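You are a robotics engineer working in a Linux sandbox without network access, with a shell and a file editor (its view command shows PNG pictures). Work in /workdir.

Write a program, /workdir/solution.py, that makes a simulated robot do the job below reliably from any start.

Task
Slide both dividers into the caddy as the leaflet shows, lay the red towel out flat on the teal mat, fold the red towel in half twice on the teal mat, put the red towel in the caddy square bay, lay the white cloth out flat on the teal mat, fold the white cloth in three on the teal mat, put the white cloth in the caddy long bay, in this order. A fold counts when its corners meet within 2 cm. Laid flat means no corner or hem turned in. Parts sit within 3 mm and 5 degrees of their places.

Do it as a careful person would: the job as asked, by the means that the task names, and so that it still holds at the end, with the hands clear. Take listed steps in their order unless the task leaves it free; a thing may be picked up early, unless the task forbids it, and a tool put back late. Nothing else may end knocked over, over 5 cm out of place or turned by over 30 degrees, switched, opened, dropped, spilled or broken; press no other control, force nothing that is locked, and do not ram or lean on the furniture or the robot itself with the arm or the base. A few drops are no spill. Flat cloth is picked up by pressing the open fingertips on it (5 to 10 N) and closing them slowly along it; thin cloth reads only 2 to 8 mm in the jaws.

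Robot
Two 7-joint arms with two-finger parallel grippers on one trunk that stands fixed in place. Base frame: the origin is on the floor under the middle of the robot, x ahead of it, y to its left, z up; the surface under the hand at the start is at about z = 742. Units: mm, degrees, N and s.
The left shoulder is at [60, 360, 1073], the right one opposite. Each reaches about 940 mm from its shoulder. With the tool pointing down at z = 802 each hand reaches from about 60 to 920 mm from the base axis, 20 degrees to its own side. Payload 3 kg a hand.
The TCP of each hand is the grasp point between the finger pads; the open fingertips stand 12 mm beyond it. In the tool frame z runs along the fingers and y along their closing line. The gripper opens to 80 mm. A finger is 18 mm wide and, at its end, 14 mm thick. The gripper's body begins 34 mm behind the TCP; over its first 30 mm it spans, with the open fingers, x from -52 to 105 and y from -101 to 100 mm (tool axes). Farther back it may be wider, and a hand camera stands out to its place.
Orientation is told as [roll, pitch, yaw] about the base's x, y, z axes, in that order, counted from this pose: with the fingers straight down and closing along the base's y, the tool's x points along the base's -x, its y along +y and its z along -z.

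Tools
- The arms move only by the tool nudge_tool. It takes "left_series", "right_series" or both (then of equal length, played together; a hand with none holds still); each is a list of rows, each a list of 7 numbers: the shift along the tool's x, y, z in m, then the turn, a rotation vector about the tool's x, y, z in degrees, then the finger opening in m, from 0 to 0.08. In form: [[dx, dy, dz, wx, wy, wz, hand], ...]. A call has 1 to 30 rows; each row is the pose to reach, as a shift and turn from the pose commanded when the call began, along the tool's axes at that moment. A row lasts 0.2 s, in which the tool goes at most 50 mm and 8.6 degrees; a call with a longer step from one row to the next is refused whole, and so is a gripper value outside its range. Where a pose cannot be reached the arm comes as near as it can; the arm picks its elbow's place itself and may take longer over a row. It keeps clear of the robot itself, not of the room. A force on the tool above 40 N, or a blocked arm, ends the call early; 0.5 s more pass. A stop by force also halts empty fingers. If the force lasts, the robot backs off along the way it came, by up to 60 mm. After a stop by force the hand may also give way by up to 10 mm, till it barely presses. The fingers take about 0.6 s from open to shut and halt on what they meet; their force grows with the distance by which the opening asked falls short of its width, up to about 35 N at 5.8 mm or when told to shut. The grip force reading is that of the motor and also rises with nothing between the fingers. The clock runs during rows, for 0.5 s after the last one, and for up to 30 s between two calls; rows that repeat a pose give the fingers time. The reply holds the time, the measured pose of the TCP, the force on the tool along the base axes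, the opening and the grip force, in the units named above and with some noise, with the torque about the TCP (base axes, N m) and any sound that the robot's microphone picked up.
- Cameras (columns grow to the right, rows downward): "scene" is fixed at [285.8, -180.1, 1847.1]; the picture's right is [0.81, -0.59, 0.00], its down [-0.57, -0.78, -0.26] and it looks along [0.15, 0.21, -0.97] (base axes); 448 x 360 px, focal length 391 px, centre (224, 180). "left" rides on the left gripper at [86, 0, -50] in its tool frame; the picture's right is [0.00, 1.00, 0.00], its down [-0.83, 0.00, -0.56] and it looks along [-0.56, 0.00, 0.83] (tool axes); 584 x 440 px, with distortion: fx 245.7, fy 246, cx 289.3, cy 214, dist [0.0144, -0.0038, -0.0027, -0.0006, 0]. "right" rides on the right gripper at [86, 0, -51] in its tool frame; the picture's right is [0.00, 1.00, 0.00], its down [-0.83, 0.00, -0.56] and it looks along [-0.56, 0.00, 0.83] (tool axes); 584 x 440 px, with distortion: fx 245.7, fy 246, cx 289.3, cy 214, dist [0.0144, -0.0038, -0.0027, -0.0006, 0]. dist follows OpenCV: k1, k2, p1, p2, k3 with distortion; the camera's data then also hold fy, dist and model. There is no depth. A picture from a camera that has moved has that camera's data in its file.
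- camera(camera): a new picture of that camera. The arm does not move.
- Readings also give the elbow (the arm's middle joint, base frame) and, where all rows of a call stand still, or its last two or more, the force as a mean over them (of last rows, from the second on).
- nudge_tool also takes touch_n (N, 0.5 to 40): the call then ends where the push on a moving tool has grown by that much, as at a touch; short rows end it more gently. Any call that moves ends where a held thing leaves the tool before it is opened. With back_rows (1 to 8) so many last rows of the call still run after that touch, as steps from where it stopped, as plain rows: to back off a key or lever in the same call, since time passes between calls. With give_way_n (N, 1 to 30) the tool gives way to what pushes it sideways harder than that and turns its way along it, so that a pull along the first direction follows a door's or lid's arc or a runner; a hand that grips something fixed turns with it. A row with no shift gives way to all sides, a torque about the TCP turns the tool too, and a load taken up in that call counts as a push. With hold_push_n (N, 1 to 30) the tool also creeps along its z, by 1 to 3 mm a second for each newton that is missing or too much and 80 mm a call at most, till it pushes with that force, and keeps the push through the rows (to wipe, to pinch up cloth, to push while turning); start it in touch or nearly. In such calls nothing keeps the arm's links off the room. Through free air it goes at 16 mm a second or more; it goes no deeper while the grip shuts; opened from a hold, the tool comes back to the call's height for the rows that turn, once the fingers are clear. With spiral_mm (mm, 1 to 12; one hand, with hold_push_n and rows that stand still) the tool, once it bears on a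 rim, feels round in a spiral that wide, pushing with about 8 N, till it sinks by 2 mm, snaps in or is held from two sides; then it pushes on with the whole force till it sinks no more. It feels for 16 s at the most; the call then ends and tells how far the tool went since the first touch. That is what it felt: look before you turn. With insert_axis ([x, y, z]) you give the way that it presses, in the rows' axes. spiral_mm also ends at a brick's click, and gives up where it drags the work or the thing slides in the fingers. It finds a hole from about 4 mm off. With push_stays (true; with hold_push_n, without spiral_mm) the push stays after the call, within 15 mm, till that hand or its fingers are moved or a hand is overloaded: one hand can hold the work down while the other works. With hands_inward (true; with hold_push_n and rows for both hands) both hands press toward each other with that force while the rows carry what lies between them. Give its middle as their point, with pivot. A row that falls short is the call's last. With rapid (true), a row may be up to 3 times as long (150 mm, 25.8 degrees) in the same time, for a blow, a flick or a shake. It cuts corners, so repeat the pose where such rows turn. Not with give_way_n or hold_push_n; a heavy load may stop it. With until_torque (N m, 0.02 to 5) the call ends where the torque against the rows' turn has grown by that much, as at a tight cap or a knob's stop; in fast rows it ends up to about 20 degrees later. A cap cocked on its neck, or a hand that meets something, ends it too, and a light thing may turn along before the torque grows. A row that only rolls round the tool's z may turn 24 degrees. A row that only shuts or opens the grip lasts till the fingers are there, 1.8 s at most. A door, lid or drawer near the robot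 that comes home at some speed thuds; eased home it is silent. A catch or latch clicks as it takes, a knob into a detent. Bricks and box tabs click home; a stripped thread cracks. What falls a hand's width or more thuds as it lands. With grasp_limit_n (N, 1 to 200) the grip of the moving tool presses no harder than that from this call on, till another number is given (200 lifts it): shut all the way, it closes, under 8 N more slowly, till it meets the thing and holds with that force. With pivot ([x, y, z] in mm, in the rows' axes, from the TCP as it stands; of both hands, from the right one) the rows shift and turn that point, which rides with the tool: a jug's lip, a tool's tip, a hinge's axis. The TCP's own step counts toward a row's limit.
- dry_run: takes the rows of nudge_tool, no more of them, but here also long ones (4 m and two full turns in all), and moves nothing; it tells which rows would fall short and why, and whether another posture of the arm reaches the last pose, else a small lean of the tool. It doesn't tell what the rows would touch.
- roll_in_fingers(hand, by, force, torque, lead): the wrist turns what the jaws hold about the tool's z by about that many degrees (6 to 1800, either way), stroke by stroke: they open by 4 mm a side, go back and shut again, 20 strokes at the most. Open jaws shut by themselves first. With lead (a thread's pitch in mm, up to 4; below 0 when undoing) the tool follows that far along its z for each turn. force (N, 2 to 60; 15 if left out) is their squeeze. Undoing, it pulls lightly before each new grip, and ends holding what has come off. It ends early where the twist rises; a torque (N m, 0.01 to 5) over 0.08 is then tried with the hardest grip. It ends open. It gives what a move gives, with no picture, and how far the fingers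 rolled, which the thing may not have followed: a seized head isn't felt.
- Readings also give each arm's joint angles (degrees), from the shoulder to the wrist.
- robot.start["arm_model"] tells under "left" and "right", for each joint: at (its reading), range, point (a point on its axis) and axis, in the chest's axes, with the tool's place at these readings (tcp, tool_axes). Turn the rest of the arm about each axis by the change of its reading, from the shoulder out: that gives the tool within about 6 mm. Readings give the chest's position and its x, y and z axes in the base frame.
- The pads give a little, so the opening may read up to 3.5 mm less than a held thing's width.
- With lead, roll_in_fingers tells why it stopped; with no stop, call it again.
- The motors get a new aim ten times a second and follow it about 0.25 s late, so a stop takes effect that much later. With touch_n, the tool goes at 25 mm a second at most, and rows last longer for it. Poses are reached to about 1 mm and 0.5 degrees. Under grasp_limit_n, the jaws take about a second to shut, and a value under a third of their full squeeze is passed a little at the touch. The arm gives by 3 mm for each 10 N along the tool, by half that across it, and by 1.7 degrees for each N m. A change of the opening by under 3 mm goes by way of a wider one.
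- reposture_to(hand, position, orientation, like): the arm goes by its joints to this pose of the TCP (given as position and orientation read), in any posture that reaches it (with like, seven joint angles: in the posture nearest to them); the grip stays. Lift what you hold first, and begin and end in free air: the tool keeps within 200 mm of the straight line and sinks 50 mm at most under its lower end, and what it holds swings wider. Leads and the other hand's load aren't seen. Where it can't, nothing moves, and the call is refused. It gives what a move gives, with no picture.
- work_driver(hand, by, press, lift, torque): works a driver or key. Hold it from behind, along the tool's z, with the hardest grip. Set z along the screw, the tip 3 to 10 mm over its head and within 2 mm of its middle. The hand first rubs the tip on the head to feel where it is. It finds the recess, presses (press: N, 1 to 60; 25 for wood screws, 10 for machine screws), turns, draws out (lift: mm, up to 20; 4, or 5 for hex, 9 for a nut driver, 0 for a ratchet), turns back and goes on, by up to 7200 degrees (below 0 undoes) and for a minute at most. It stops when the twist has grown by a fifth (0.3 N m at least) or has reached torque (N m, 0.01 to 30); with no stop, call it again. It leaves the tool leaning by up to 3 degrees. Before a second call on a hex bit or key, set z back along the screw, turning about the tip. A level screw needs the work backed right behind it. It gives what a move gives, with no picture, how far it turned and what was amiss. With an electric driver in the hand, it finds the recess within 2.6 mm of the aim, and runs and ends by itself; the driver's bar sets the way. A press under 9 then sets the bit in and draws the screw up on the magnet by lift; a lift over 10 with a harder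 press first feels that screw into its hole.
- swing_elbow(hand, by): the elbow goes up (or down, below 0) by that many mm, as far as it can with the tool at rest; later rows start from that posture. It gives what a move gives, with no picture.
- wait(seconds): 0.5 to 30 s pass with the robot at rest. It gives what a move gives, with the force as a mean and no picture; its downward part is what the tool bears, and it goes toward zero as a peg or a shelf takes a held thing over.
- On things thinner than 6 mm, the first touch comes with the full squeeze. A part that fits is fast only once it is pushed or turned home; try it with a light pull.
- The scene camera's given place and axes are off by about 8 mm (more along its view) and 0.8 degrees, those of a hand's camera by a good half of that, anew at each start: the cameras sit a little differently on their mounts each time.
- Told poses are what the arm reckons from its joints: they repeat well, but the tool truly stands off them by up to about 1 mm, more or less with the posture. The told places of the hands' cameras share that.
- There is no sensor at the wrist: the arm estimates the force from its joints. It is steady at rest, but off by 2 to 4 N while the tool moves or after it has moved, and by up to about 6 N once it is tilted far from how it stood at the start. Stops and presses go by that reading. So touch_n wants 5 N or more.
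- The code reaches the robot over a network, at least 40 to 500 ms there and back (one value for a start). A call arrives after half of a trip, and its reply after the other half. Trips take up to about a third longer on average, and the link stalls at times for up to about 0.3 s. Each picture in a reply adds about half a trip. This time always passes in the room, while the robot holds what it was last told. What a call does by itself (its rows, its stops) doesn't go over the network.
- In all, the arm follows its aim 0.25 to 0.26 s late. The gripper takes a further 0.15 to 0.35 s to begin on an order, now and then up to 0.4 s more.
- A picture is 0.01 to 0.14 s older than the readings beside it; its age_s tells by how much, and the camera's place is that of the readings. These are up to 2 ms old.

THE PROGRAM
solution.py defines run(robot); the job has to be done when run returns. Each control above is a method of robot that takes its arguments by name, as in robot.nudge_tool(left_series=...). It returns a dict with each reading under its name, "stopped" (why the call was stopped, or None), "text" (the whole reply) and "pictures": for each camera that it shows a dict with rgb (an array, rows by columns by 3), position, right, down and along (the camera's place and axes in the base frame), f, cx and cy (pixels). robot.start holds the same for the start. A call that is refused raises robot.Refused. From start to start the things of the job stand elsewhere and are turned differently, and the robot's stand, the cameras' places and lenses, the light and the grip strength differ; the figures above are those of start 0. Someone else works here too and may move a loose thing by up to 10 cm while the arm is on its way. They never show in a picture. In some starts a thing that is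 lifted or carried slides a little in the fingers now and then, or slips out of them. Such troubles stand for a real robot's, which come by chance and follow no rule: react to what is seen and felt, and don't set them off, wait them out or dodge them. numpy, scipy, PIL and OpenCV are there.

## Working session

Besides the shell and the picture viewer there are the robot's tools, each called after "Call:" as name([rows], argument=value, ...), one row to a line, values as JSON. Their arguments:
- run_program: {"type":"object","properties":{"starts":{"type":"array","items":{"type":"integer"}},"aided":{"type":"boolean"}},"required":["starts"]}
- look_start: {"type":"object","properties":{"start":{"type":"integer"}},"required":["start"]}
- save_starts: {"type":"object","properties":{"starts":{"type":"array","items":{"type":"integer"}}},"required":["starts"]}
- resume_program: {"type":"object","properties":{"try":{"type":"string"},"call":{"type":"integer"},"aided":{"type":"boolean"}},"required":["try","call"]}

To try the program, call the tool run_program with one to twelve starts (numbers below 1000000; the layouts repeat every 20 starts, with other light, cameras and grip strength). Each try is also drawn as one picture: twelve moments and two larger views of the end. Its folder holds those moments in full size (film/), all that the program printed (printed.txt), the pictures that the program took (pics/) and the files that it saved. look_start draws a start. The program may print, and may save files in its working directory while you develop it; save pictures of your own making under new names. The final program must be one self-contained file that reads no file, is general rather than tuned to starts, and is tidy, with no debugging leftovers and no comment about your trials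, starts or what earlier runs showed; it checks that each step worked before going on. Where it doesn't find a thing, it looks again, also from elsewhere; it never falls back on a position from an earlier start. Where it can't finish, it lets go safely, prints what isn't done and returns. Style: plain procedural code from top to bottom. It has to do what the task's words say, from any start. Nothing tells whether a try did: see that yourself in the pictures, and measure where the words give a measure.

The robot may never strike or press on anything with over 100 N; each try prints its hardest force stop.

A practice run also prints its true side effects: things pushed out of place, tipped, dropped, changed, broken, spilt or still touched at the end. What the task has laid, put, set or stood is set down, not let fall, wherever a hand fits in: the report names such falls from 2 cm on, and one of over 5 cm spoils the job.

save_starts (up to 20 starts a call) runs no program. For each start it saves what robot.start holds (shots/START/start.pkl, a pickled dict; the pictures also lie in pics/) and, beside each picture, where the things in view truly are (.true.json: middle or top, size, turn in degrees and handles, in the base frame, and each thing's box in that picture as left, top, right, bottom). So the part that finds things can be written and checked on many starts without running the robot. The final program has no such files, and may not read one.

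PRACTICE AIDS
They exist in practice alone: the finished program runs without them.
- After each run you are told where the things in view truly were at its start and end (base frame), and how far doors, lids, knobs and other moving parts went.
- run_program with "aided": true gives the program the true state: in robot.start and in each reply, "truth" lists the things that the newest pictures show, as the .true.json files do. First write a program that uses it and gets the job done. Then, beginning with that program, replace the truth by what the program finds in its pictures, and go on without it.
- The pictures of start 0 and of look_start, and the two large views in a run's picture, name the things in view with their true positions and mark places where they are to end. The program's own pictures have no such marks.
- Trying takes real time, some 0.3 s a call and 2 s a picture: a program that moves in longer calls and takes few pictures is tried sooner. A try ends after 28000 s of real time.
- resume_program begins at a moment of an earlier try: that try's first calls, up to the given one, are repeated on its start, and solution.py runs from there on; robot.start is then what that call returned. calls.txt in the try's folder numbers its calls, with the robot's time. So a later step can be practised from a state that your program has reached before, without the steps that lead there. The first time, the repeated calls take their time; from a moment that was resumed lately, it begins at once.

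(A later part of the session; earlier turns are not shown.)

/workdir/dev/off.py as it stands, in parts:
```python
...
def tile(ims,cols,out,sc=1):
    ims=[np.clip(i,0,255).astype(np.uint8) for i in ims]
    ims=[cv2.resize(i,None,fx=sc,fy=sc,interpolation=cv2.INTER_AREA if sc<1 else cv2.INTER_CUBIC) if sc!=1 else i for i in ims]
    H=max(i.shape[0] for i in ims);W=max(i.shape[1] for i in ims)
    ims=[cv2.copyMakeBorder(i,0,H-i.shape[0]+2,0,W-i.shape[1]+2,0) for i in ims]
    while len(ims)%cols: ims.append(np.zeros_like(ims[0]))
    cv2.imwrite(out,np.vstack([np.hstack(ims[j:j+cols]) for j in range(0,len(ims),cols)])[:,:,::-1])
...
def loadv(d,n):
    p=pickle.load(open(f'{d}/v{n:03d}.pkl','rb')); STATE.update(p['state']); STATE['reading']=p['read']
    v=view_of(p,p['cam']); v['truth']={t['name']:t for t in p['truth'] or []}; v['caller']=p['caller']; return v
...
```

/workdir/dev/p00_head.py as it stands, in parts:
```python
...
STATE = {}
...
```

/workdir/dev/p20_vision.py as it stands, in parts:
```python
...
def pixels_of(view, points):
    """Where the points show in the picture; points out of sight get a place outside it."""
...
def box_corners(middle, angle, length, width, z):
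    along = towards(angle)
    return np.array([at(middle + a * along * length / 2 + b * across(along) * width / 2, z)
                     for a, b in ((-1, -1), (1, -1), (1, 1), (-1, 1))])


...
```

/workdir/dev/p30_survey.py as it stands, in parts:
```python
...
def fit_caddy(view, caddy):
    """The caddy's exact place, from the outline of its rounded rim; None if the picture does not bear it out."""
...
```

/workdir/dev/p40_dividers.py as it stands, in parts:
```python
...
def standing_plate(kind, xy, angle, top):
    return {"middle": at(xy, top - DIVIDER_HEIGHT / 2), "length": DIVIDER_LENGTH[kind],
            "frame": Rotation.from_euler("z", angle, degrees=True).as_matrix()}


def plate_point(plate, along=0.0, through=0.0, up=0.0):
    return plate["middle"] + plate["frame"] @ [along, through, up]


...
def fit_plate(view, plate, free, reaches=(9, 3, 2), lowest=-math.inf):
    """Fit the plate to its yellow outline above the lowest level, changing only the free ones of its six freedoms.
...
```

```bash
cd /workdir/dev; cat dbg.py; cat e32.py; cat e30.py; cat mk.sh; cat off.py | head -60; cat e29.py
```

```text
# ---- debugging helpers (not part of the final program)
import pickle, time, json
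_T0 = time.time()
_STARTS = [[440.7, 390.9, 1061.3, 482.9, -54.1, 1009.8], [567.7, 380.4, 1040.0, 558.8, -120.7, 1001.8], [484.6, 297.8, 989.7, 409.2, -33.4, 1062.1], [543.4, 417.4, 992.3, 481.3, -61.7, 1011.0], [444.5, 288.9, 980.6, 482.6, -48.0, 1041.8], [448.1, 360.9, 1049.0, 538.0, -112.3, 989.2], [492.8, 434.7, 1067.6, 621.3, -107.8, 1082.1], [507.5, 372.0, 1026.2, 482.2, -53.0, 1015.3], [522.2, 314.7, 1016.4, 407.7, -43.5, 1079.7], [492.3, 339.7, 1021.4, 600.6, -125.3, 1082.4], [548.1, 420.9, 1014.2, 406.9, -55.6, 1047.4], [482.6, 345.3, 1042.8, 408.4, -41.6, 1068.1], [538.2, 365.0, 1080.3, 478.6, -78.6, 1016.0], [399.6, 351.4, 1047.3, 577.4, -138.1, 985.7], [511.2, 396.5, 981.2, 581.6, -145.9, 1032.3], [469.8, 300.3, 1062.8, 667.0, -125.9, 1005.1], [430.6, 339.7, 1015.6, 409.0, -33.8, 1086.0], [574.8, 385.6, 1053.0, 409.4, -35.6, 1048.1], [544.4, 383.7, 1066.9, 615.1, -102.4, 1083.8], [452.5, 311.0, 1042.3, 614.8, -114.5, 1047.4]]
def variant(robot):
    p = np.array(robot.start["left_position"] + robot.start["right_position"])
    return int(np.argmin([np.linalg.norm(p - q) for q in _STARTS]))
def log(*a):
    with open("log.txt", "a") as f:
        print("[%.0f|%.0f]" % (STATE["reading"]["time"], time.time() - _T0), *[np.round(x, 1).tolist() if isinstance(x, (np.ndarray, float, np.floating)) else x for x in a], file=f)
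def show(tag="", hands=HANDS):
    r = STATE["reading"]
    log(tag, *[f"{h[0]}: {r[h+'_position']} {r[h+'_orientation']} F{r[h+'_wrist_force']} w{r[h+'_grip_width']} g{r[h+'_grasp_force']}" for h in hands], r["stopped"] or "")
def tfind(name, r=None):
    for t in (r or STATE["reading"]).get("truth") or []:
        if t["name"] == name: return t
def tshow(name, tag=""):
    t = tfind(name)
    if t and "own_corners" in t: log(tag, name, [[int(v) for v in c] for c in t["own_corners"]], "open", 100*t["lies_open"], "top", t["top_z"])
    elif t: log(tag, name, t.get("centre"), t.get("yaw"), t.get("tilt"))
    return t
def shot(cam, name):
    r = STATE["robot"].camera(camera=cam)
    q = dict(r["pictures"][cam]); q["truth"] = r.get("truth"); q["cam"] = cam
    q["read"] = {k: v for k, v in STATE["reading"].items() if k not in ("pictures", "truth", "arm_model")}
    pickle.dump(q, open(name + ".pkl", "wb"))
    if r.get("truth"): STATE["reading"]["truth"] = r["truth"]
    return q
def dbegin(robot):
    STATE.update(robot=robot, reading=robot.start, grip={h: (0.0 if robot.start[h + "_grasp_force"] > 10 else robot.start[h + "_grip_width"]) for h in HANDS})
    STATE.update(balance={h: np.ones(3, np.float32) for h in HANDS}, mount={h: np.zeros(6) for h in HANDS}, mat={"z": SURFACE})
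_N = [0]
def look(hand):
    _N[0] += 1
    r = STATE["robot"].camera(camera=hand)
    q = dict(r["pictures"][hand]); q["truth"] = r.get("truth"); q["cam"] = hand
    q["read"] = {k: v for k, v in STATE["reading"].items() if k not in ("pictures", "truth", "arm_model")}
    q["state"] = {k: v for k, v in STATE.items() if k not in ("robot", "reading")}
    import sys
    q["caller"] = [sys._getframe(k).f_code.co_name for k in (1, 2)]
    pickle.dump(q, open("v%03d.pkl" % _N[0], "wb"))
    if r.get("truth"): STATE["reading"]["truth"] = r["truth"]
    log("look", _N[0], hand, *q["caller"])
    return view_of(q, hand)
def watch_arm():
    j = np.radians(STATE["reading"]["left_joint angles"]); m = 316 * np.sin(-j[1]) * np.sin(j[0])
    if m > 105: log("WALL", int(m), position("left").astype(int).tolist(), np.degrees(j).astype(int).tolist())
def dcloth(colour, b, tag=""):
    log("CLOTH", _N[0], tag, b["middle"], b["angle"], "LxW", b["length"], b["width"], "gap", b["gap"], "area%", 100 * b["area"] / CLOTH_SIDE ** 2)
    tshow(CLOTH_NAME[colour])
def quick(robot):
    """Stand-in for the survey: one calibration of the left camera."""
    STATE["mat"] = {"middle": np.array([525.0, 40.0]), "angle": 0.0, "length": 340.0, "width": 320.0, "z": 742.0}
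    STATE["caddy"] = {"middle": np.array([510.0, -295.0]), "angle": 0.0}
    park("right"); calibrate("left")
def quickstate():
    STATE["mat"] = {"middle": np.array([525.0, 40.0]), "angle": 0.0, "length": 340.0, "width": 320.0, "z": 742.0}
    STATE["caddy"] = {"middle": np.array([510.0, -295.0]), "angle": 0.0}
def quick_dividers():
    """Open loop, for cloth experiments only."""
    park("right")
    for kind, y in (("long", 472.5), ("short", 417.0)):
        plate = standing_plate(kind, (510.0, y), 0.0, 794.0); goal = seated_plate(kind)
        held = take_divider("left", plate, goal)
        hover, pose = hand_for(held, goal, 70)
        go({"left": [(at(position("left"), hover[2]),), (hover, pose)]}, step=40.0)
        settle("left", *hand_for(held, goal, 42))
        move({"left": hand_for(held, goal, -2)}, step=5.0, touch_n=9); show("put " + kind, ["left"])
        set_grip({"left": 20.0}); go({"left": (position("left") + 90 * UP,)})
def quick_red_away():
    grip = {"start": np.array([449.0, 309.0]), "end": np.array([449.0, 309.0]), "wide": 70.0, "pose": turned(-45)}
    pinch({"left": grip})
    move({"left": [(np.array([449.0, 309.0, 1000.0]),), (np.array([450.0, -225.0, 1000.0]), turned(-45)), (np.array([450.0, -225.0, 830.0]),)]})
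    set_grip({"left": 60.0}); move({"left": (np.array([450.0, -225.0, 980.0]),)})
def run(robot):
    dbegin(robot); v=variant(robot)
    k=[0,2,3,5,6,9,10,11,4,12,14,16].index(v)
    quickstate()
    var=[dict(way2='hang'),dict(way2='hang',depth=14.0,skew=35.0),dict(way2='hang',lgrip='wide'),dict(way2='hang',depth=22.0,skew=38.0,dig=4.0),
         dict(way2='hang',lgrip='wide',lbite=24.0),dict(way2='hang',depth=14.0,rgrip='face'),
         dict(way2='over',depth=16.0),dict(way2='over',lgrip='wide'),dict(way2='one',shake=1),dict(way2='over',depth=14.0,skew=35.0,shake=1,foldh=14),
         dict(way2='over',lgrip='wide',shake=1,cbite=32.0),dict(way2='one',lbite=24.0,foldh=30,shake=1,cbite=22.0)][k]
    TUNE.update(prefer=1.0,rounds=4,good=0.925); STATE['cloth']='red towel'
    park('right'); calibrate('left')
    log('VAR','red',var)
    try:
        cloth=flatten('red',np.array([450.0,310.0]))
        for _ in range(2):
            try: near=fold_in_half(cloth); break
            except Trouble as t: log('TROUBLE',t); let_go(); cloth=see_cloth('red',cloth['middle']); dcloth('red',cloth)
        cloth=see_cloth('red',near); dcloth('red',cloth,'F1')
        TUNE.update(var,shots=1)
        cloth=see_cloth('red',(fold_single if var['way2']=='one' else fold_again)(cloth)); dcloth('red',cloth,'F2')
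        if var['way2']!='hang':
            cloth=see_cloth('red',straighten(cloth)); dcloth('red',cloth,'END')
    except Trouble as t:
        print('FAILED',t); log('FAILED',t); show()
def run(robot):
    dbegin(robot); STATE.update(_ST); STATE['mat']['z']=742.0; STATE['cloth']='red towel'
    cloth=spot_cloth([look('left')],'red'); dcloth('red',cloth)
    cloth=see_cloth('red',fold_in_half(cloth)); dcloth('red',cloth,'F1')
    TUNE['shots']=1
    cloth=see_cloth('red',fold_again(cloth)); dcloth('red',cloth,'F2')
#!/bin/bash
cd /workdir/dev; cat p[0-8][0-9]_*.py dbg.py $@ > ../solution.py; python3 -m py_compile ../solution.py; date
# offline helpers
import glob,pickle,sys,os
os.chdir('/workdir')
for f in sorted(glob.glob('dev/p[0-9][0-9]_*.py')): exec(open(f).read())
STATE.update(balance={h:np.ones(3,np.float32) for h in HANDS}, mount={h:np.zeros(6) for h in HANDS})
np.set_printoptions(precision=2,suppress=True,linewidth=200)
def load(f):
    p=pickle.load(open(f,'rb')); STATE['reading']=p['read']; return view_of(p,p['cam'])
def runs(n): return [d for d in sorted(glob.glob(f'runs/{n:03d}_*'),key=lambda d:int(d.split('start')[1]))]
def tile(ims,cols,out,sc=1):
    ims=[np.clip(i,0,255).astype(np.uint8) for i in ims]
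    ims=[cv2.resize(i,None,fx=sc,fy=sc,interpolation=cv2.INTER_AREA if sc<1 else cv2.INTER_CUBIC) if sc!=1 else i for i in ims]
    H=max(i.shape[0] for i in ims);W=max(i.shape[1] for i in ims)
    ims=[cv2.copyMakeBorder(i,0,H-i.shape[0]+2,0,W-i.shape[1]+2,0) for i in ims]
    while len(ims)%cols: ims.append(np.zeros_like(ims[0]))
    cv2.imwrite(out,np.vstack([np.hstack(ims[j:j+cols]) for j in range(0,len(ims),cols)])[:,:,::-1])
def log(*a): print(*[np.round(x, 1).tolist() if isinstance(x, (np.ndarray, float, np.floating)) else x for x in a])
def show(*a): pass
def tshow(*a): pass
def loadv(d,n):
    p=pickle.load(open(f'{d}/v{n:03d}.pkl','rb')); STATE.update(p['state']); STATE['reading']=p['read']
    v=view_of(p,p['cam']); v['truth']={t['name']:t for t in p['truth'] or []}; v['caller']=p['caller']; return v
def calls(d): return [(int(l.split()[2]),l.split()[3:]) for l in open(d+'/log.txt') if l.split()[1:2]==['look']]
def run(robot):
    dbegin(robot); v=variant(robot)
    k=[0,2,3,5,6,9,10,11,4,12,14,16].index(v)
    quickstate()
    if k<8:
        col='red'
        var=[dict(mode='one',leans=(0,0),rims=(5,0),tip=0,steady=0),dict(mode='one',leans=(0,0),rims=(5,4),tip=-25,steady=1),
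             dict(mode='one',leans=(0,0),rims=(5,0),tip=25,steady=1),dict(mode='one',leans=(0,0),rims=(5,10),tip=0,steady=1),
             dict(mode='two',leans=(0,-13),rims=(5,3),slide=10,steady=1),dict(mode='two',leans=(0,-13),rims=(5,3),slide=14,steady=0),
             dict(mode='two',leans=(-8,-8),rims=(5,3),slide=14,steady=1),dict(mode='two',leans=(3,-14),rims=(4,6),slide=12,steady=1)][k]
        TUNE.update(prefer=1.0,rounds=5,good=0.925)
    else:
        col='white'
        var=dict(zover=[-8,-3][k%2],steady=(k//2)%2,bite=(34,28,[44,48][k%2],30))
        TUNE.update(prefer=0.0,rounds=4,good=0.925)
        try: quick_dividers()
        except Trouble as t: log('DIV',t); set_grip({'left':40.0})
        quick_red_away()
    park('right'); feel_mat('left'); calibrate('left')
    TUNE.update(var); log('VAR',col,var)
    try:
        (do_red if col=='red' else do_white)()
        if TUNE['mode']=='two' or col=='white':
            park('left'); look_down('right',bay_middle(col),300); log('CLOTH',_N[0],'END',bay_middle(col)); tshow(CLOTH_NAME[col])
    except Trouble as t:
        print('FAILED',t); log('FAILED',t); show()
```

```bash
cd /workdir; ls runs | sed 's/_start.*//' | sort | uniq -c | awk '{printf "%s:%s ",$2,$1}'; echo; for r in 005 006 007; do for d in runs/${r}_*; do echo "== $d: $(cat $d/printed.txt | head -c 400 | tr '\n' '|')"; done; done; grep -v "look [0-9]" runs/007_start9/log.txt | cut -c1-230 | head -50
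```

```text
002:1 003:1 004:4 005:12 006:4 007:12 008:1 009:12 010:12 011:1 012:12 013:12 014:12 015:12 016:12 017:1 018:1 019:1 020:1 021:12 022:12 023:12 024:12 025:2 026:12 027:12 028:1 029:1 030:12 031:12 032:12 033:1 034:1 035:1 036:12 037:1 038:1 039:12 040:1 041:12 
== runs/005_start0: 
== runs/005_start10: 
== runs/005_start13: 
== runs/005_start15: 
== runs/005_start18: 
== runs/005_start4: 
== runs/005_start5: 
== runs/005_start7: 
== runs/005_start8: 
== runs/005_start9: 
== runs/006_start1: long divider: the long divider was not made out|long divider: the long divider was not made out|long divider: the long divider was not made out|long divider: the long divider was not made out|FAILED the long divider is not in its place|
== runs/006_start13: long divider: the long divider was not made out|long divider: the long divider was not made out|long divider: the long divider was not made out|long divider: the long divider was not made out|FAILED the long divider is not in its place|
== runs/006_start3: long divider: the long divider was not made out|long divider: the long divider was not made out|long divider: the long divider was not made out|long divider: the long divider was not made out|FAILED the long divider is not in its place|
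== runs/006_start8: long divider: the long divider was not made out|long divider: the long divider was not made out|long divider: the divider was not made out in the fingers|long divider: the long divider was not made out|FAILED the long divider is not in its place|
== runs/007_start0: 
== runs/007_start1: 
== runs/007_start10: long divider: the caddy is not where it was|long divider: a hand did not get to its place|long divider: a hand did not get to its place|long divider: a hand did not get to its place|long divider: a hand did not get to its place|FAILED the long divider is not in its place|
== runs/007_start11: long divider: the caddy is not where it was|long divider: a hand did not get to its place|long divider: a hand did not get to its place|long divider: a hand did not get to its place|long divider: a hand did not get to its place|FAILED the long divider is not in its place|
== runs/007_start2: 
== runs/007_start3: 
== runs/007_start4: 
== runs/007_start5: 
== runs/007_start6: 
== runs/007_start7: 
== runs/007_start8: long divider: the long divider does not go into its slots|long divider: a hand did not get to its place|long divider: a hand did not get to its place|long divider: a hand did not get to its place|FAILED the long divider is not in its place|
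== runs/007_start9: long divider: the long divider was not made out|long divider: the long divider was not made out|long divider: the long divider was not made out|FAILED the long divider is not in its place|
[49|75] {'middle': array([525.1548177 ,  39.38814853]), 'angle': np.float64(0.2576911607060215), 'length': np.float64(341.48308890943963), 'width': np.float64(321.2245853491571), 'z': np.float64(740.9516397806036)} {'middle': arra
[56|86] found [509.0, 472.8, 768.0] 0.2 23.0 117
[58|90] ribs [-5.400000095367432, -1.100000023841858]
[74|115] through -6.4 [27, 27]
[74|115] along ([510.35, -295.77], np.float64(0.22))
[78|125] side 98 caddy err 0.8 d [-0.8, 0.0, -1.3] [-0.1, -0.0, 0.0] now [515.1, -317.1, 849.2]
[78|125]  long divider [515.0, -314.0, 849.0] -90.0 0
[86|138] settled l: [451.2, -320.2, 821.5] [0.1, 0.2, 0.0] F[1.0, 0.2, -1.4] w3.9 g24.3 
[86|138] want [452.7, -320.0, 821.5]
[86|140]  long divider [509.0, -317.0, 807.0] -90.0 0
[89|145] entered l: [452.6, -319.8, 805.6] [-0.1, -0.1, 0.3] F[-1.8, -0.1, -0.7] w3.7 g24.1 
[89|145] width 22.4 22.0
[89|145]  long divider [511.0, -316.0, 792.0] -90.0 0
[91|150] bottom l: [453.3, -319.8, 783.0] [-0.2, -0.2, 0.4] F[1.4, -1.1, 0.6] w3.7 g24.2 stopped in row 7 (left hand): the force on the tool changed by as much as was asked; the commanded pose now lies on the row's line, as far al
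[91|150]  long divider [511.0, -316.0, 769.0] -90.0 0
[101|162] seated? 43 [-2.8, 2.2] [2.2, 0.0, -0.3]
[120|188] found [504.3, -318.6, 768.0] -0.2 21.1 11
[123|192] found [515.3, -318.3, 768.0] 1.7 15.0 16
[123|192] TROUBLE the long divider was not made out
[123|192]  l: [380.2, 500.1, 1029.4] [-0.2, -0.1, -0.1] F[1.2, -1.4, -0.4] w79.9 g0.0 r: [564.5, -469.4, 1059.1] [0.1, 23.9, -0.1] F[0.9, 0.1, -1.9] w80.0 g0.1 
[123|193]  long divider [511.0, -316.0, 769.0] -90.0 0
[123|193]  caddy [510.0, -295.0, 760.0] -90.0 0
[142|220] found [504.0, -318.5, 768.0] -0.1 20.4 10
[145|224] found [515.2, -319.8, 768.0] 1.0 14.9 11
[145|224] TROUBLE the long divider was not made out
[145|224]  l: [380.8, 500.5, 1030.5] [0.0, -0.4, -0.2] F[0.9, -0.9, -0.4] w79.9 g0.0 r: [563.1, -469.2, 1061.3] [-0.1, 23.8, 0.0] F[1.7, -1.5, -1.6] w80.0 g0.0 
[145|225]  long divider [511.0, -316.0, 769.0] -90.0 0
[145|225]  caddy [510.0, -295.0, 760.0] -90.0 0
[165|253] found [512.6, -318.5, 768.0] -0.2 20.0 8
[168|257] found [515.1, -320.0, 768.0] 0.8 15.0 16
[168|257] TROUBLE the long divider was not made out
[168|257]  l: [381.2, 499.7, 1030.0] [0.0, -0.1, 0.1] F[1.1, -0.6, 0.4] w79.9 g0.1 r: [571.0, -469.0, 1059.9] [0.0, 23.9, -0.2] F[2.6, -2.2, -1.1] w80.0 g0.0 
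[168|258]  long divider [511.0, -316.0, 769.0] -90.0 0
[168|258]  caddy [510.0, -295.0, 760.0] -90.0 0
```

```bash
cd /workdir; cat > /tmp/d1.py <<'E'
import sys; sys.path.insert(0,'/workdir/dev')
exec(open('/workdir/dev/off.py').read())
ims=[]
for d,n in (('runs/007_start8',15),('runs/007_start8',16),('runs/007_start10',15),('runs/007_start11',15),('runs/007_start9',16),('runs/007_start9',19)):
    v=loadv(d,n); print(d,n,v['caller'],v['place'],STATE['caddy'],STATE['mount'], STATE['mat'])
    print({k:(t.get('centre'),t.get('yaw')) for k,t in v['truth'].items() if 'div' in k or k=='caddy'})
    ims.append(v['rgb'])
tile(ims,2,'v/a.png')
E
python3 /tmp/d1.py
```

```text
runs/007_start8 15 ['look_along', 'aim_divider'] [ 369.76 -316.97  913.23] {'middle': array([ 510.78, -293.58]), 'angle': np.float64(0.07634947076715548)} {'left': array([ 0.54,  2.94, -1.53,  0.18, -0.21,  0.12]), 'right': array([ 0.72,  0.85, 12.4 , -0.11, -0.39,  0.26])} {'middle': array([524.09,  40.11]), 'angle': np.float64(0.08462176810113689), 'length': np.float64(340.27924553096557), 'width': np.float64(320.0380401282765), 'z': np.float64(740.8285929643131)}
{'long divider': ([512.0, -313.0, 849.0], -90.0), 'short divider': ([510.0, 417.0, 769.0], -90.0), 'caddy': ([510.0, -295.0, 760.0], -90.0)}
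runs/007_start8 16 ['look_from_side', 'aim_divider'] [ 511.61 -627.28 1041.35] {'middle': array([ 509.46, -294.56]), 'angle': np.float64(0.22615217030244072)} {'left': array([-0.83,  2.94, -1.53,  0.18,  0.06,  0.12]), 'right': array([ 0.72,  0.85, 12.4 , -0.11, -0.39,  0.26])} {'middle': array([524.09,  40.11]), 'angle': np.float64(0.08462176810113689), 'length': np.float64(340.27924553096557), 'width': np.float64(320.0380401282765), 'z': np.float64(740.8285929643131)}
{'long divider': ([512.0, -313.0, 848.0], -90.0), 'short divider': ([510.0, 417.0, 769.0], -90.0), 'caddy': ([510.0, -295.0, 760.0], -90.0)}
runs/007_start10 15 ['look_along', 'aim_divider'] [ 374.64 -320.22  913.58] {'middle': array([ 510.36, -294.15]), 'angle': np.float64(-0.05096310770574064)} {'left': array([-2.83,  4.03, -0.84, -0.02, -0.1 , -0.09]), 'right': array([ 2.64,  3.31, -5.13,  0.  ,  0.26,  0.27])} {'middle': array([525.46,  39.56]), 'angle': np.float64(-0.0030230120792302164), 'length': np.float64(340.5961105231729), 'width': np.float64(320.55102517858984), 'z': np.float64(741.8621659057372)}
{'long divider': ([513.0, -314.0, 848.0], -90.0), 'short divider': ([510.0, 417.0, 769.0], -90.0), 'caddy': ([510.0, -295.0, 760.0], -90.0)}
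runs/007_start11 15 ['look_along', 'aim_divider'] [ 372.98 -314.18  910.64] {'middle': array([ 508.97, -295.27]), 'angle': np.float64(0.11177729447754814)} {'left': array([ 4.43,  4.24,  3.68,  0.06, -0.  , -0.35]), 'right': array([-6.03,  2.66,  4.58, -0.32, -0.28,  0.14])} {'middle': array([524.94,  40.27]), 'angle': np.float64(0.14348038813255284), 'length': np.float64(340.620500979987), 'width': np.float64(320.3699146523753), 'z': np.float64(741.6551292777164)}
{'long divider': ([510.0, -315.0, 847.0], -90.0), 'short divider': ([510.0, 417.0, 769.0], -90.0), 'caddy': ([510.0, -295.0, 760.0], -90.0)}
runs/007_start9 16 ['look_from_side', 'aim_divider'] [ 513.55 -645.27 1054.7 ] {'middle': array([ 510.35, -295.77]), 'angle': np.float64(0.2247207047009182)} {'left': array([ 1.43, -1.37, -0.43, -0.12, -0.1 , -0.28]), 'right': array([ 3.15,  1.92, -9.98, -0.03,  0.43, -0.38])} {'middle': array([525.15,  39.39]), 'angle': np.float64(0.2576911607060215), 'length': np.float64(341.48308890943963), 'width': np.float64(321.2245853491571), 'z': np.float64(740.9516397806036)}
{'long divider': ([515.0, -314.0, 849.0], -90.0), 'short divider': ([510.0, 417.0, 769.0], -90.0), 'caddy': ([510.0, -295.0, 760.0], -90.0)}
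runs/007_start9 19 ['is_seated', 'fit_divider'] [ 512.72 -127.79 1027.39] {'middle': array([ 510.35, -295.77]), 'angle': np.float64(0.2247207047009182)} {'left': array([ 1.43, -1.37, -0.43, -0.12, -0.1 , -0.28]), 'right': array([ 3.15,  1.92, -9.98, -0.03,  0.43, -0.38])} {'middle': array([525.15,  39.39]), 'angle': np.float64(0.2576911607060215), 'length': np.float64(341.48308890943963), 'width': np.float64(321.2245853491571), 'z': np.float64(740.9516397806036)}
{'long divider': ([511.0, -316.0, 769.0], -90.0), 'short divider': ([510.0, 417.0, 769.0], -90.0), 'caddy': ([510.0, -295.0, 760.0], -90.0)}
```

View /workdir/v/a.png

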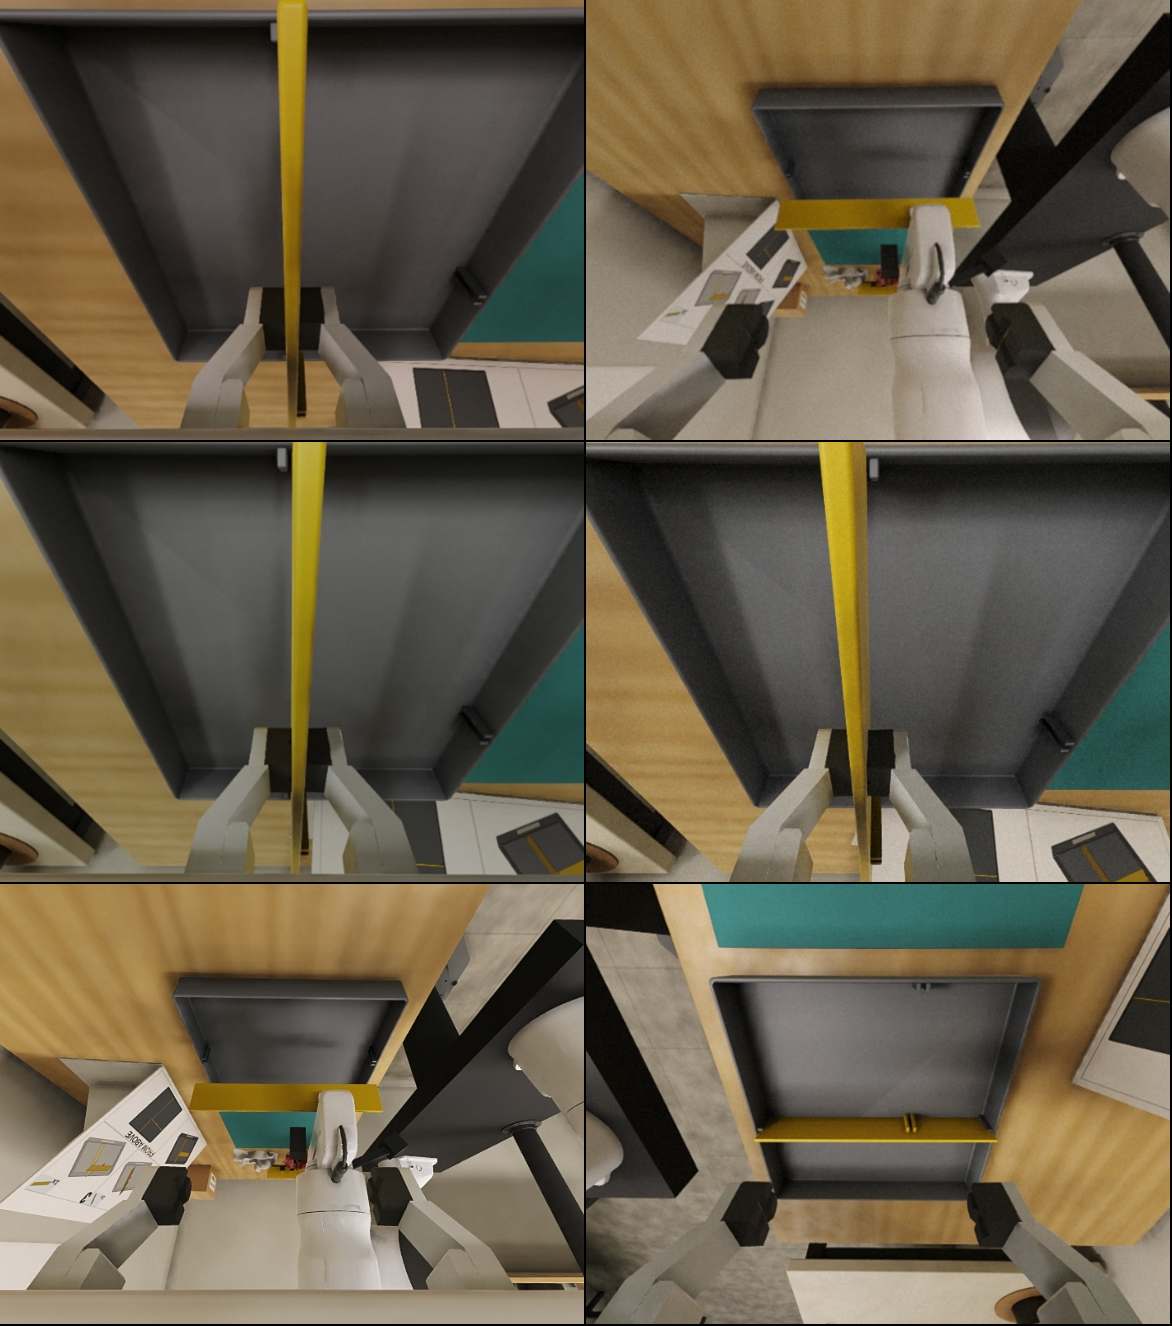

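```bash
cd /workdir; for s in 0 1 2 3 4 5 6 7 8; do echo "== $s"; grep -E "found|through|along \(|side |width|seated|TROUBLE|divider \[|STOP" runs/007_start$s/log.txt | cut -d']' -f2- | sed 's/ -90.0 0//; s/np.float64//; s/divider//; s/  */ /g' | cut -c1-110 | head -24 | tr '\n' '|' ; echo; done
```

```text
== 0

== 1

== 2

== 3

== 4

== 5

== 6

== 7

== 8
 {'middle': array([524.09125712, 40.11085276]), 'angle': (0.08462176810113689), 'length': np.float64(340.27924| found [509.6, 472.5, 767.8] -0.0 23.4 96| through 11.9 [28, 28]| along ([509.46, -294.56], (0.23))| look 16 right look_from_side aim_| side 65 caddy err 2.7 d [4.5, 0.0, 2.3] [-0.0, -0.3, -0.0] now [507.1, -316.8, 844.8]| long [512.0, -313.0, 848.0]| long [515.0, -314.0, 811.0] -89.0 0| width 21.1 18.2| long [516.0, -315.0, 799.0] -90.0 2| through 1.3 [31, 31]| along ([509.61, -294.47], (0.27))| look 20 right look_from_side aim_| side 66 caddy err 2.4 d [-0.8, 0.0, -0.8] [0.0, -1.7, -0.0] now [510.7, -318.5, 845.3]| long [516.0, -315.0, 850.0] -90.0 1| long [515.0, -315.0, 813.0]| width 17.9 15.2| long [515.0, -316.0, 800.0] -90.0 2| through -2.9 [34, 34]| along ([509.64, -294.37], (0.21))| look 24 right look_from_side aim_| side 58 caddy err 2.7 d [-0.3, 0.0, -2.0] [0.0, -1.7, -0.0] now [510.4, -317.7, 845.2]| long [516.0, -314.0, 849.0]| long [516.0, -315.0, 812.0]|
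```

```bash
cd /workdir; for d in runs/026_start15 runs/027_start4 runs/030_start16 runs/031_start16; do echo == $d; ls $d; head -12 $d/log.txt | cut -c1-200; done
```

```text
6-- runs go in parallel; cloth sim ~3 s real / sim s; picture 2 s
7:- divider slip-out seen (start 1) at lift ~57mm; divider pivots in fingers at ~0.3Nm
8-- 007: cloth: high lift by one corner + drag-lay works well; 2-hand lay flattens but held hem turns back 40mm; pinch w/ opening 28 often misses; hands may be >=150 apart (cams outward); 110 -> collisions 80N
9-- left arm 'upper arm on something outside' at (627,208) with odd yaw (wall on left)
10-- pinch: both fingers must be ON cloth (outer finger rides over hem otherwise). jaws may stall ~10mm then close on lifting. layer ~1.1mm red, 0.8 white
--
== runs/026_start15
calls.txt
film
film.png
log.txt
pics
printed.txt
solution.py
v001.pkl
v002.pkl
v003.pkl
v004.pkl
v005.pkl
v006.pkl
v007.pkl
v008.pkl
v009.pkl
v010.pkl
v011.pkl
v012.pkl
v013.pkl
v014.pkl
[0|0] VAR white {'zshare': 0.345, 'drop': 34, 'roll': (2.4, 2.9, 2.8, 3.0)}
[3|2] swung right [-8, -28, -9, 156, -5, 51, -43] 
[24|33] put long l: [454.6, -319.4, 783.2] [-0.1, -0.1, -0.1] F[-0.5, 0.3, 6.3] w3.8 g27.6 
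[42|54] STOP stopped in row 16 (left hand): the held thing left the tool; the commanded pose is now the measured one
[52|64] put short l: [555.0, -232.9, 781.3] [0.1, 0.0, -89.5] F[0.4, 0.0, 1.0] w0.0 g21.1 
[62|73] STOP stopped in row 7 (left hand): the force on the tool changed by as much as was asked; the commanded pose now lies on the 
[64|75] felt l: [525.8, 39.8, 758.5] [0.0, 0.2, -0.1] F[-2.0, 1.1, 6.5] w0.0 g21.1 
[69|82] look 1 left calibrate run
[74|90] look 2 left calibrate run
[79|95] look 3 left calibrate run
[81|99] look 4 left calibrate run
[81|99] calibrated left [1.7, 1.4, 0.4, 0.4, -0.5, 0.2, 524.7, 39.0, -0.3, 340.6, 320.5, 741.9]
== runs/027_start4
calls.txt
film
film.png
log.txt
pics
printed.txt
solution.py
t_0329_r0.pkl
t_0347_l0.pkl
t_0359_l0.pkl
t_0371_l0.pkl
t_0431_l0.pkl
t_0678_l0.pkl
t_0678_r0.pkl
t_0684_l1.pkl
t_0684_r1.pkl
t_0701_l2.pkl
t_0701_r2.pkl
v001.pkl
v002.pkl
v003.pkl
v004.pkl
v005.pkl
v006.pkl
v007.pkl
v008.pkl
v009.pkl
v010.pkl
v011.pkl
v012.pkl
v013.pkl
v014.pkl
v015.pkl
v016.pkl
v017.pkl
v018.pkl
v019.pkl
v020.pkl
[3|2] swung right [-8, -28, -9, 155, -5, 52, -43] 
[16|18] STOP stopped in row 21 (left hand): the held thing left the tool; the commanded pose is now the measured one
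[26|28] put long l: [454.3, -318.9, 780.9] [0.1, -0.1, 0.1] F[0.6, 0.9, -0.5] w0.0 g21.4 
[52|61] put short l: [555.5, -232.6, 783.3] [0.1, -0.1, -90.0] F[2.1, -0.4, 3.6] w3.5 g27.1 
[63|70] STOP stopped in row 9 (left hand): the force on the tool changed by as much as was asked; the commanded pose now lies on the 
[65|72] felt l: [524.8, 40.5, 755.1] [0.1, 0.0, 0.2] F[-0.3, 1.7, 6.8] w0.0 g20.9 
[70|78] look 1 left calibrate run
[76|85] look 2 left calibrate run
[80|90] look 3 left calibrate run
[82|93] look 4 left calibrate run
[82|93] calibrated left [1.0, 0.4, -0.7, 0.1, 0.6, 0.0, 526.1, 40.1, 0.2, 340.8, 320.6, 742.9]
[82|93] VAR red {'flip': 0, 'drop': 40, 'tilt': 0, 'foldh': 36, 'fall': 1, 'over': -2, 'stow': 1, 'stowh': 32, 'insets': (10, 6)}
== runs/030_start16
calls.txt
film
film.png
log.txt
m_0310_l2.pkl
m_0310_r2.pkl
pics
printed.txt
solution.py
t_0285_l0.pkl
t_0305_r0.pkl
t_0313_l2.pkl
t_0313_r2.pkl
t_0346_r0.pkl
t_0351_r1.pkl
v001.pkl
v002.pkl
v003.pkl
v004.pkl
v005.pkl
v006.pkl
v007.pkl
v008.pkl
v009.pkl
v010.pkl
v011.pkl
[3|2] swung right [-8, -28, -9, 155, -5, 52, -43] 
[23|28] put long l: [454.4, -319.6, 782.9] [-0.2, 0.2, 0.1] F[-1.1, 0.5, 4.5] w3.7 g31.7 
[40|49] STOP stopped in row 18 (left hand): the held thing left the tool; the commanded pose is now the measured one
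[50|57] put short l: [555.2, -232.5, 781.0] [0.0, -0.1, -90.0] F[-0.3, -0.6, 1.5] w0.0 g24.4 
[59|66] STOP stopped in row 7 (left hand): the force on the tool changed by as much as was asked; the commanded pose now lies on the 
[61|67] felt l: [525.5, 39.8, 758.2] [-0.3, -0.1, -0.1] F[-2.1, 0.6, 7.0] w0.0 g24.3 
[66|73] look 1 left calibrate run
[71|79] look 2 left calibrate run
[75|83] look 3 left calibrate run
[77|88] look 4 left calibrate run
[77|88] calibrated left [-0.3, 3.0, -0.1, 0.1, 0.4, -0.3, 524.0, 39.8, 0.4, 340.2, 319.9, 741.1]
[77|88] VAR red {'bite': (34, 30, 36, 38), 'hover': (2, 2.4, 4, 6.0), 'extra': 0, 'most': 4, 'tilt': 22, 'foldh': 18, 'fall': 0, 'wide2': 24.0, 'hands': 1}
== runs/031_start16
calls.txt
film
film.png
log.txt
pics
printed.txt
solution.py
t_0304_l0.pkl
t_0304_r0.pkl
t_0341_l0.pkl
t_0570_l0.pkl
t_0570_r0.pkl
t_0575_l1.pkl
t_0575_r1.pkl
t_0592_l2.pkl
t_0592_r2.pkl
v001.pkl
v002.pkl
v003.pkl
v004.pkl
v005.pkl
v006.pkl
v007.pkl
v008.pkl
v009.pkl
v010.pkl
v011.pkl
v012.pkl
v013.pkl
v014.pkl
v015.pkl
v016.pkl
v017.pkl
v018.pkl
v019.pkl
v020.pkl
[3|3] swung right [-8, -28, -9, 156, -5, 51, -43] 
[23|31] STOP stopped in row 9 (left hand): the force on the tool changed by as much as was asked; the commanded pose now lies on the 
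[23|31] put long l: [453.8, -319.6, 793.9] [-0.1, -1.1, 0.1] F[-3.4, -0.2, 1.5] w3.7 g32.3 stopped in row 9 (left hand): the force on the tool changed by as much as was asked; the commanded pose now l
[37|45] STOP stopped in row 2 (left hand): the held thing left the tool; the commanded pose is now the measured one
[49|55] put short l: [555.2, -232.2, 781.3] [-0.2, -0.1, -90.2] F[-0.3, -0.5, 1.4] w0.0 g24.9 
[59|61] STOP stopped in row 9 (left hand): the force on the tool changed by as much as was asked; the commanded pose now lies on the 
[61|63] felt l: [524.8, 40.2, 754.5] [0.1, 0.0, 0.1] F[-2.3, 0.0, 6.8] w0.0 g24.7 
[65|68] look 1 left calibrate run
[71|74] look 2 left calibrate run
[75|77] look 3 left calibrate run
[77|81] look 4 left calibrate run
[77|81] calibrated left [-0.5, 3.2, -0.0, 0.1, 0.5, -0.4, 524.2, 39.9, 0.5, 340.6, 320.3, 740.7]
```

```bash
cd /workdir; cat > /tmp/d2.py <<'E'
import sys; sys.path.insert(0,'/workdir/dev')
exec(open('/workdir/dev/off.py').read())
ims=[]
for d,n in (('runs/007_start8',16),('runs/007_start8',20),('runs/007_start9',16)):
    v=loadv(d,n)
    t=v['truth']['long divider']['centre']
    tp=standing_plate('long',(t[0],t[1]-3),0,t[2]+25)
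    pl,ag=fit_plate(v,tp,(0,1,2,4),(7,3,2))
    c=fit_caddy(v,STATE['caddy'])
    print(t,pl['middle'],ag,c, v['lens'],v['dist'])
    S=4
    im=cv2.resize(np.clip(v['rgb'][70:260,140:450]*1.3,0,255).astype(np.uint8),None,fx=S,fy=S,interpolation=cv2.INTER_CUBIC)
    def dr(P,col):
        for p in pixels_of(v,P): cv2.circle(im,(int((p[0]-140+.5)*S),int((p[1]-70+.5)*S)),2,col,-1)
    for q,col in((tp,(0,255,0)),(pl,(255,0,0))):
        dr([plate_point(q,a*147,b*2,c_*25) for a in(-1,1) for b in(-1,1) for c_ in (-1,1)],col)
    for z in (740,780): dr(box_corners(np.array([510,-295.]),0,304,304,z),(0,255,0))
    ims.append(im)
tile(ims[::2],1,'v/a.png')
E
python3 /tmp/d2.py
```

```text
[512.0, -313.0, 848.0] [ 509.45 -307.38  844.6 ] 65 {'middle': array([ 512.14, -299.82]), 'angle': np.float64(-0.14033346962342497)} [[245.7   0.  289.3]
 [  0.  246.  214. ]
 [  0.    0.    1. ]] [ 0.01 -0.   -0.   -0.    0.  ]
[516.0, -315.0, 850.0] [ 512.33 -307.44  844.85] 66 {'middle': array([ 511.98, -293.57]), 'angle': np.float64(0.03287590766839837)} [[245.7   0.  289.3]
 [  0.  246.  214. ]
 [  0.    0.    1. ]] [ 0.01 -0.   -0.   -0.    0.  ]
[515.0, -314.0, 849.0] [ 515.33 -318.62  849.21] 96 {'middle': array([ 511.13, -302.64]), 'angle': np.float64(-0.01914858489291731)} [[245.7   0.  289.3]
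 [  0.  246.  214. ]
 [  0.    0.    1. ]] [ 0.01 -0.   -0.   -0.    0.  ]
```

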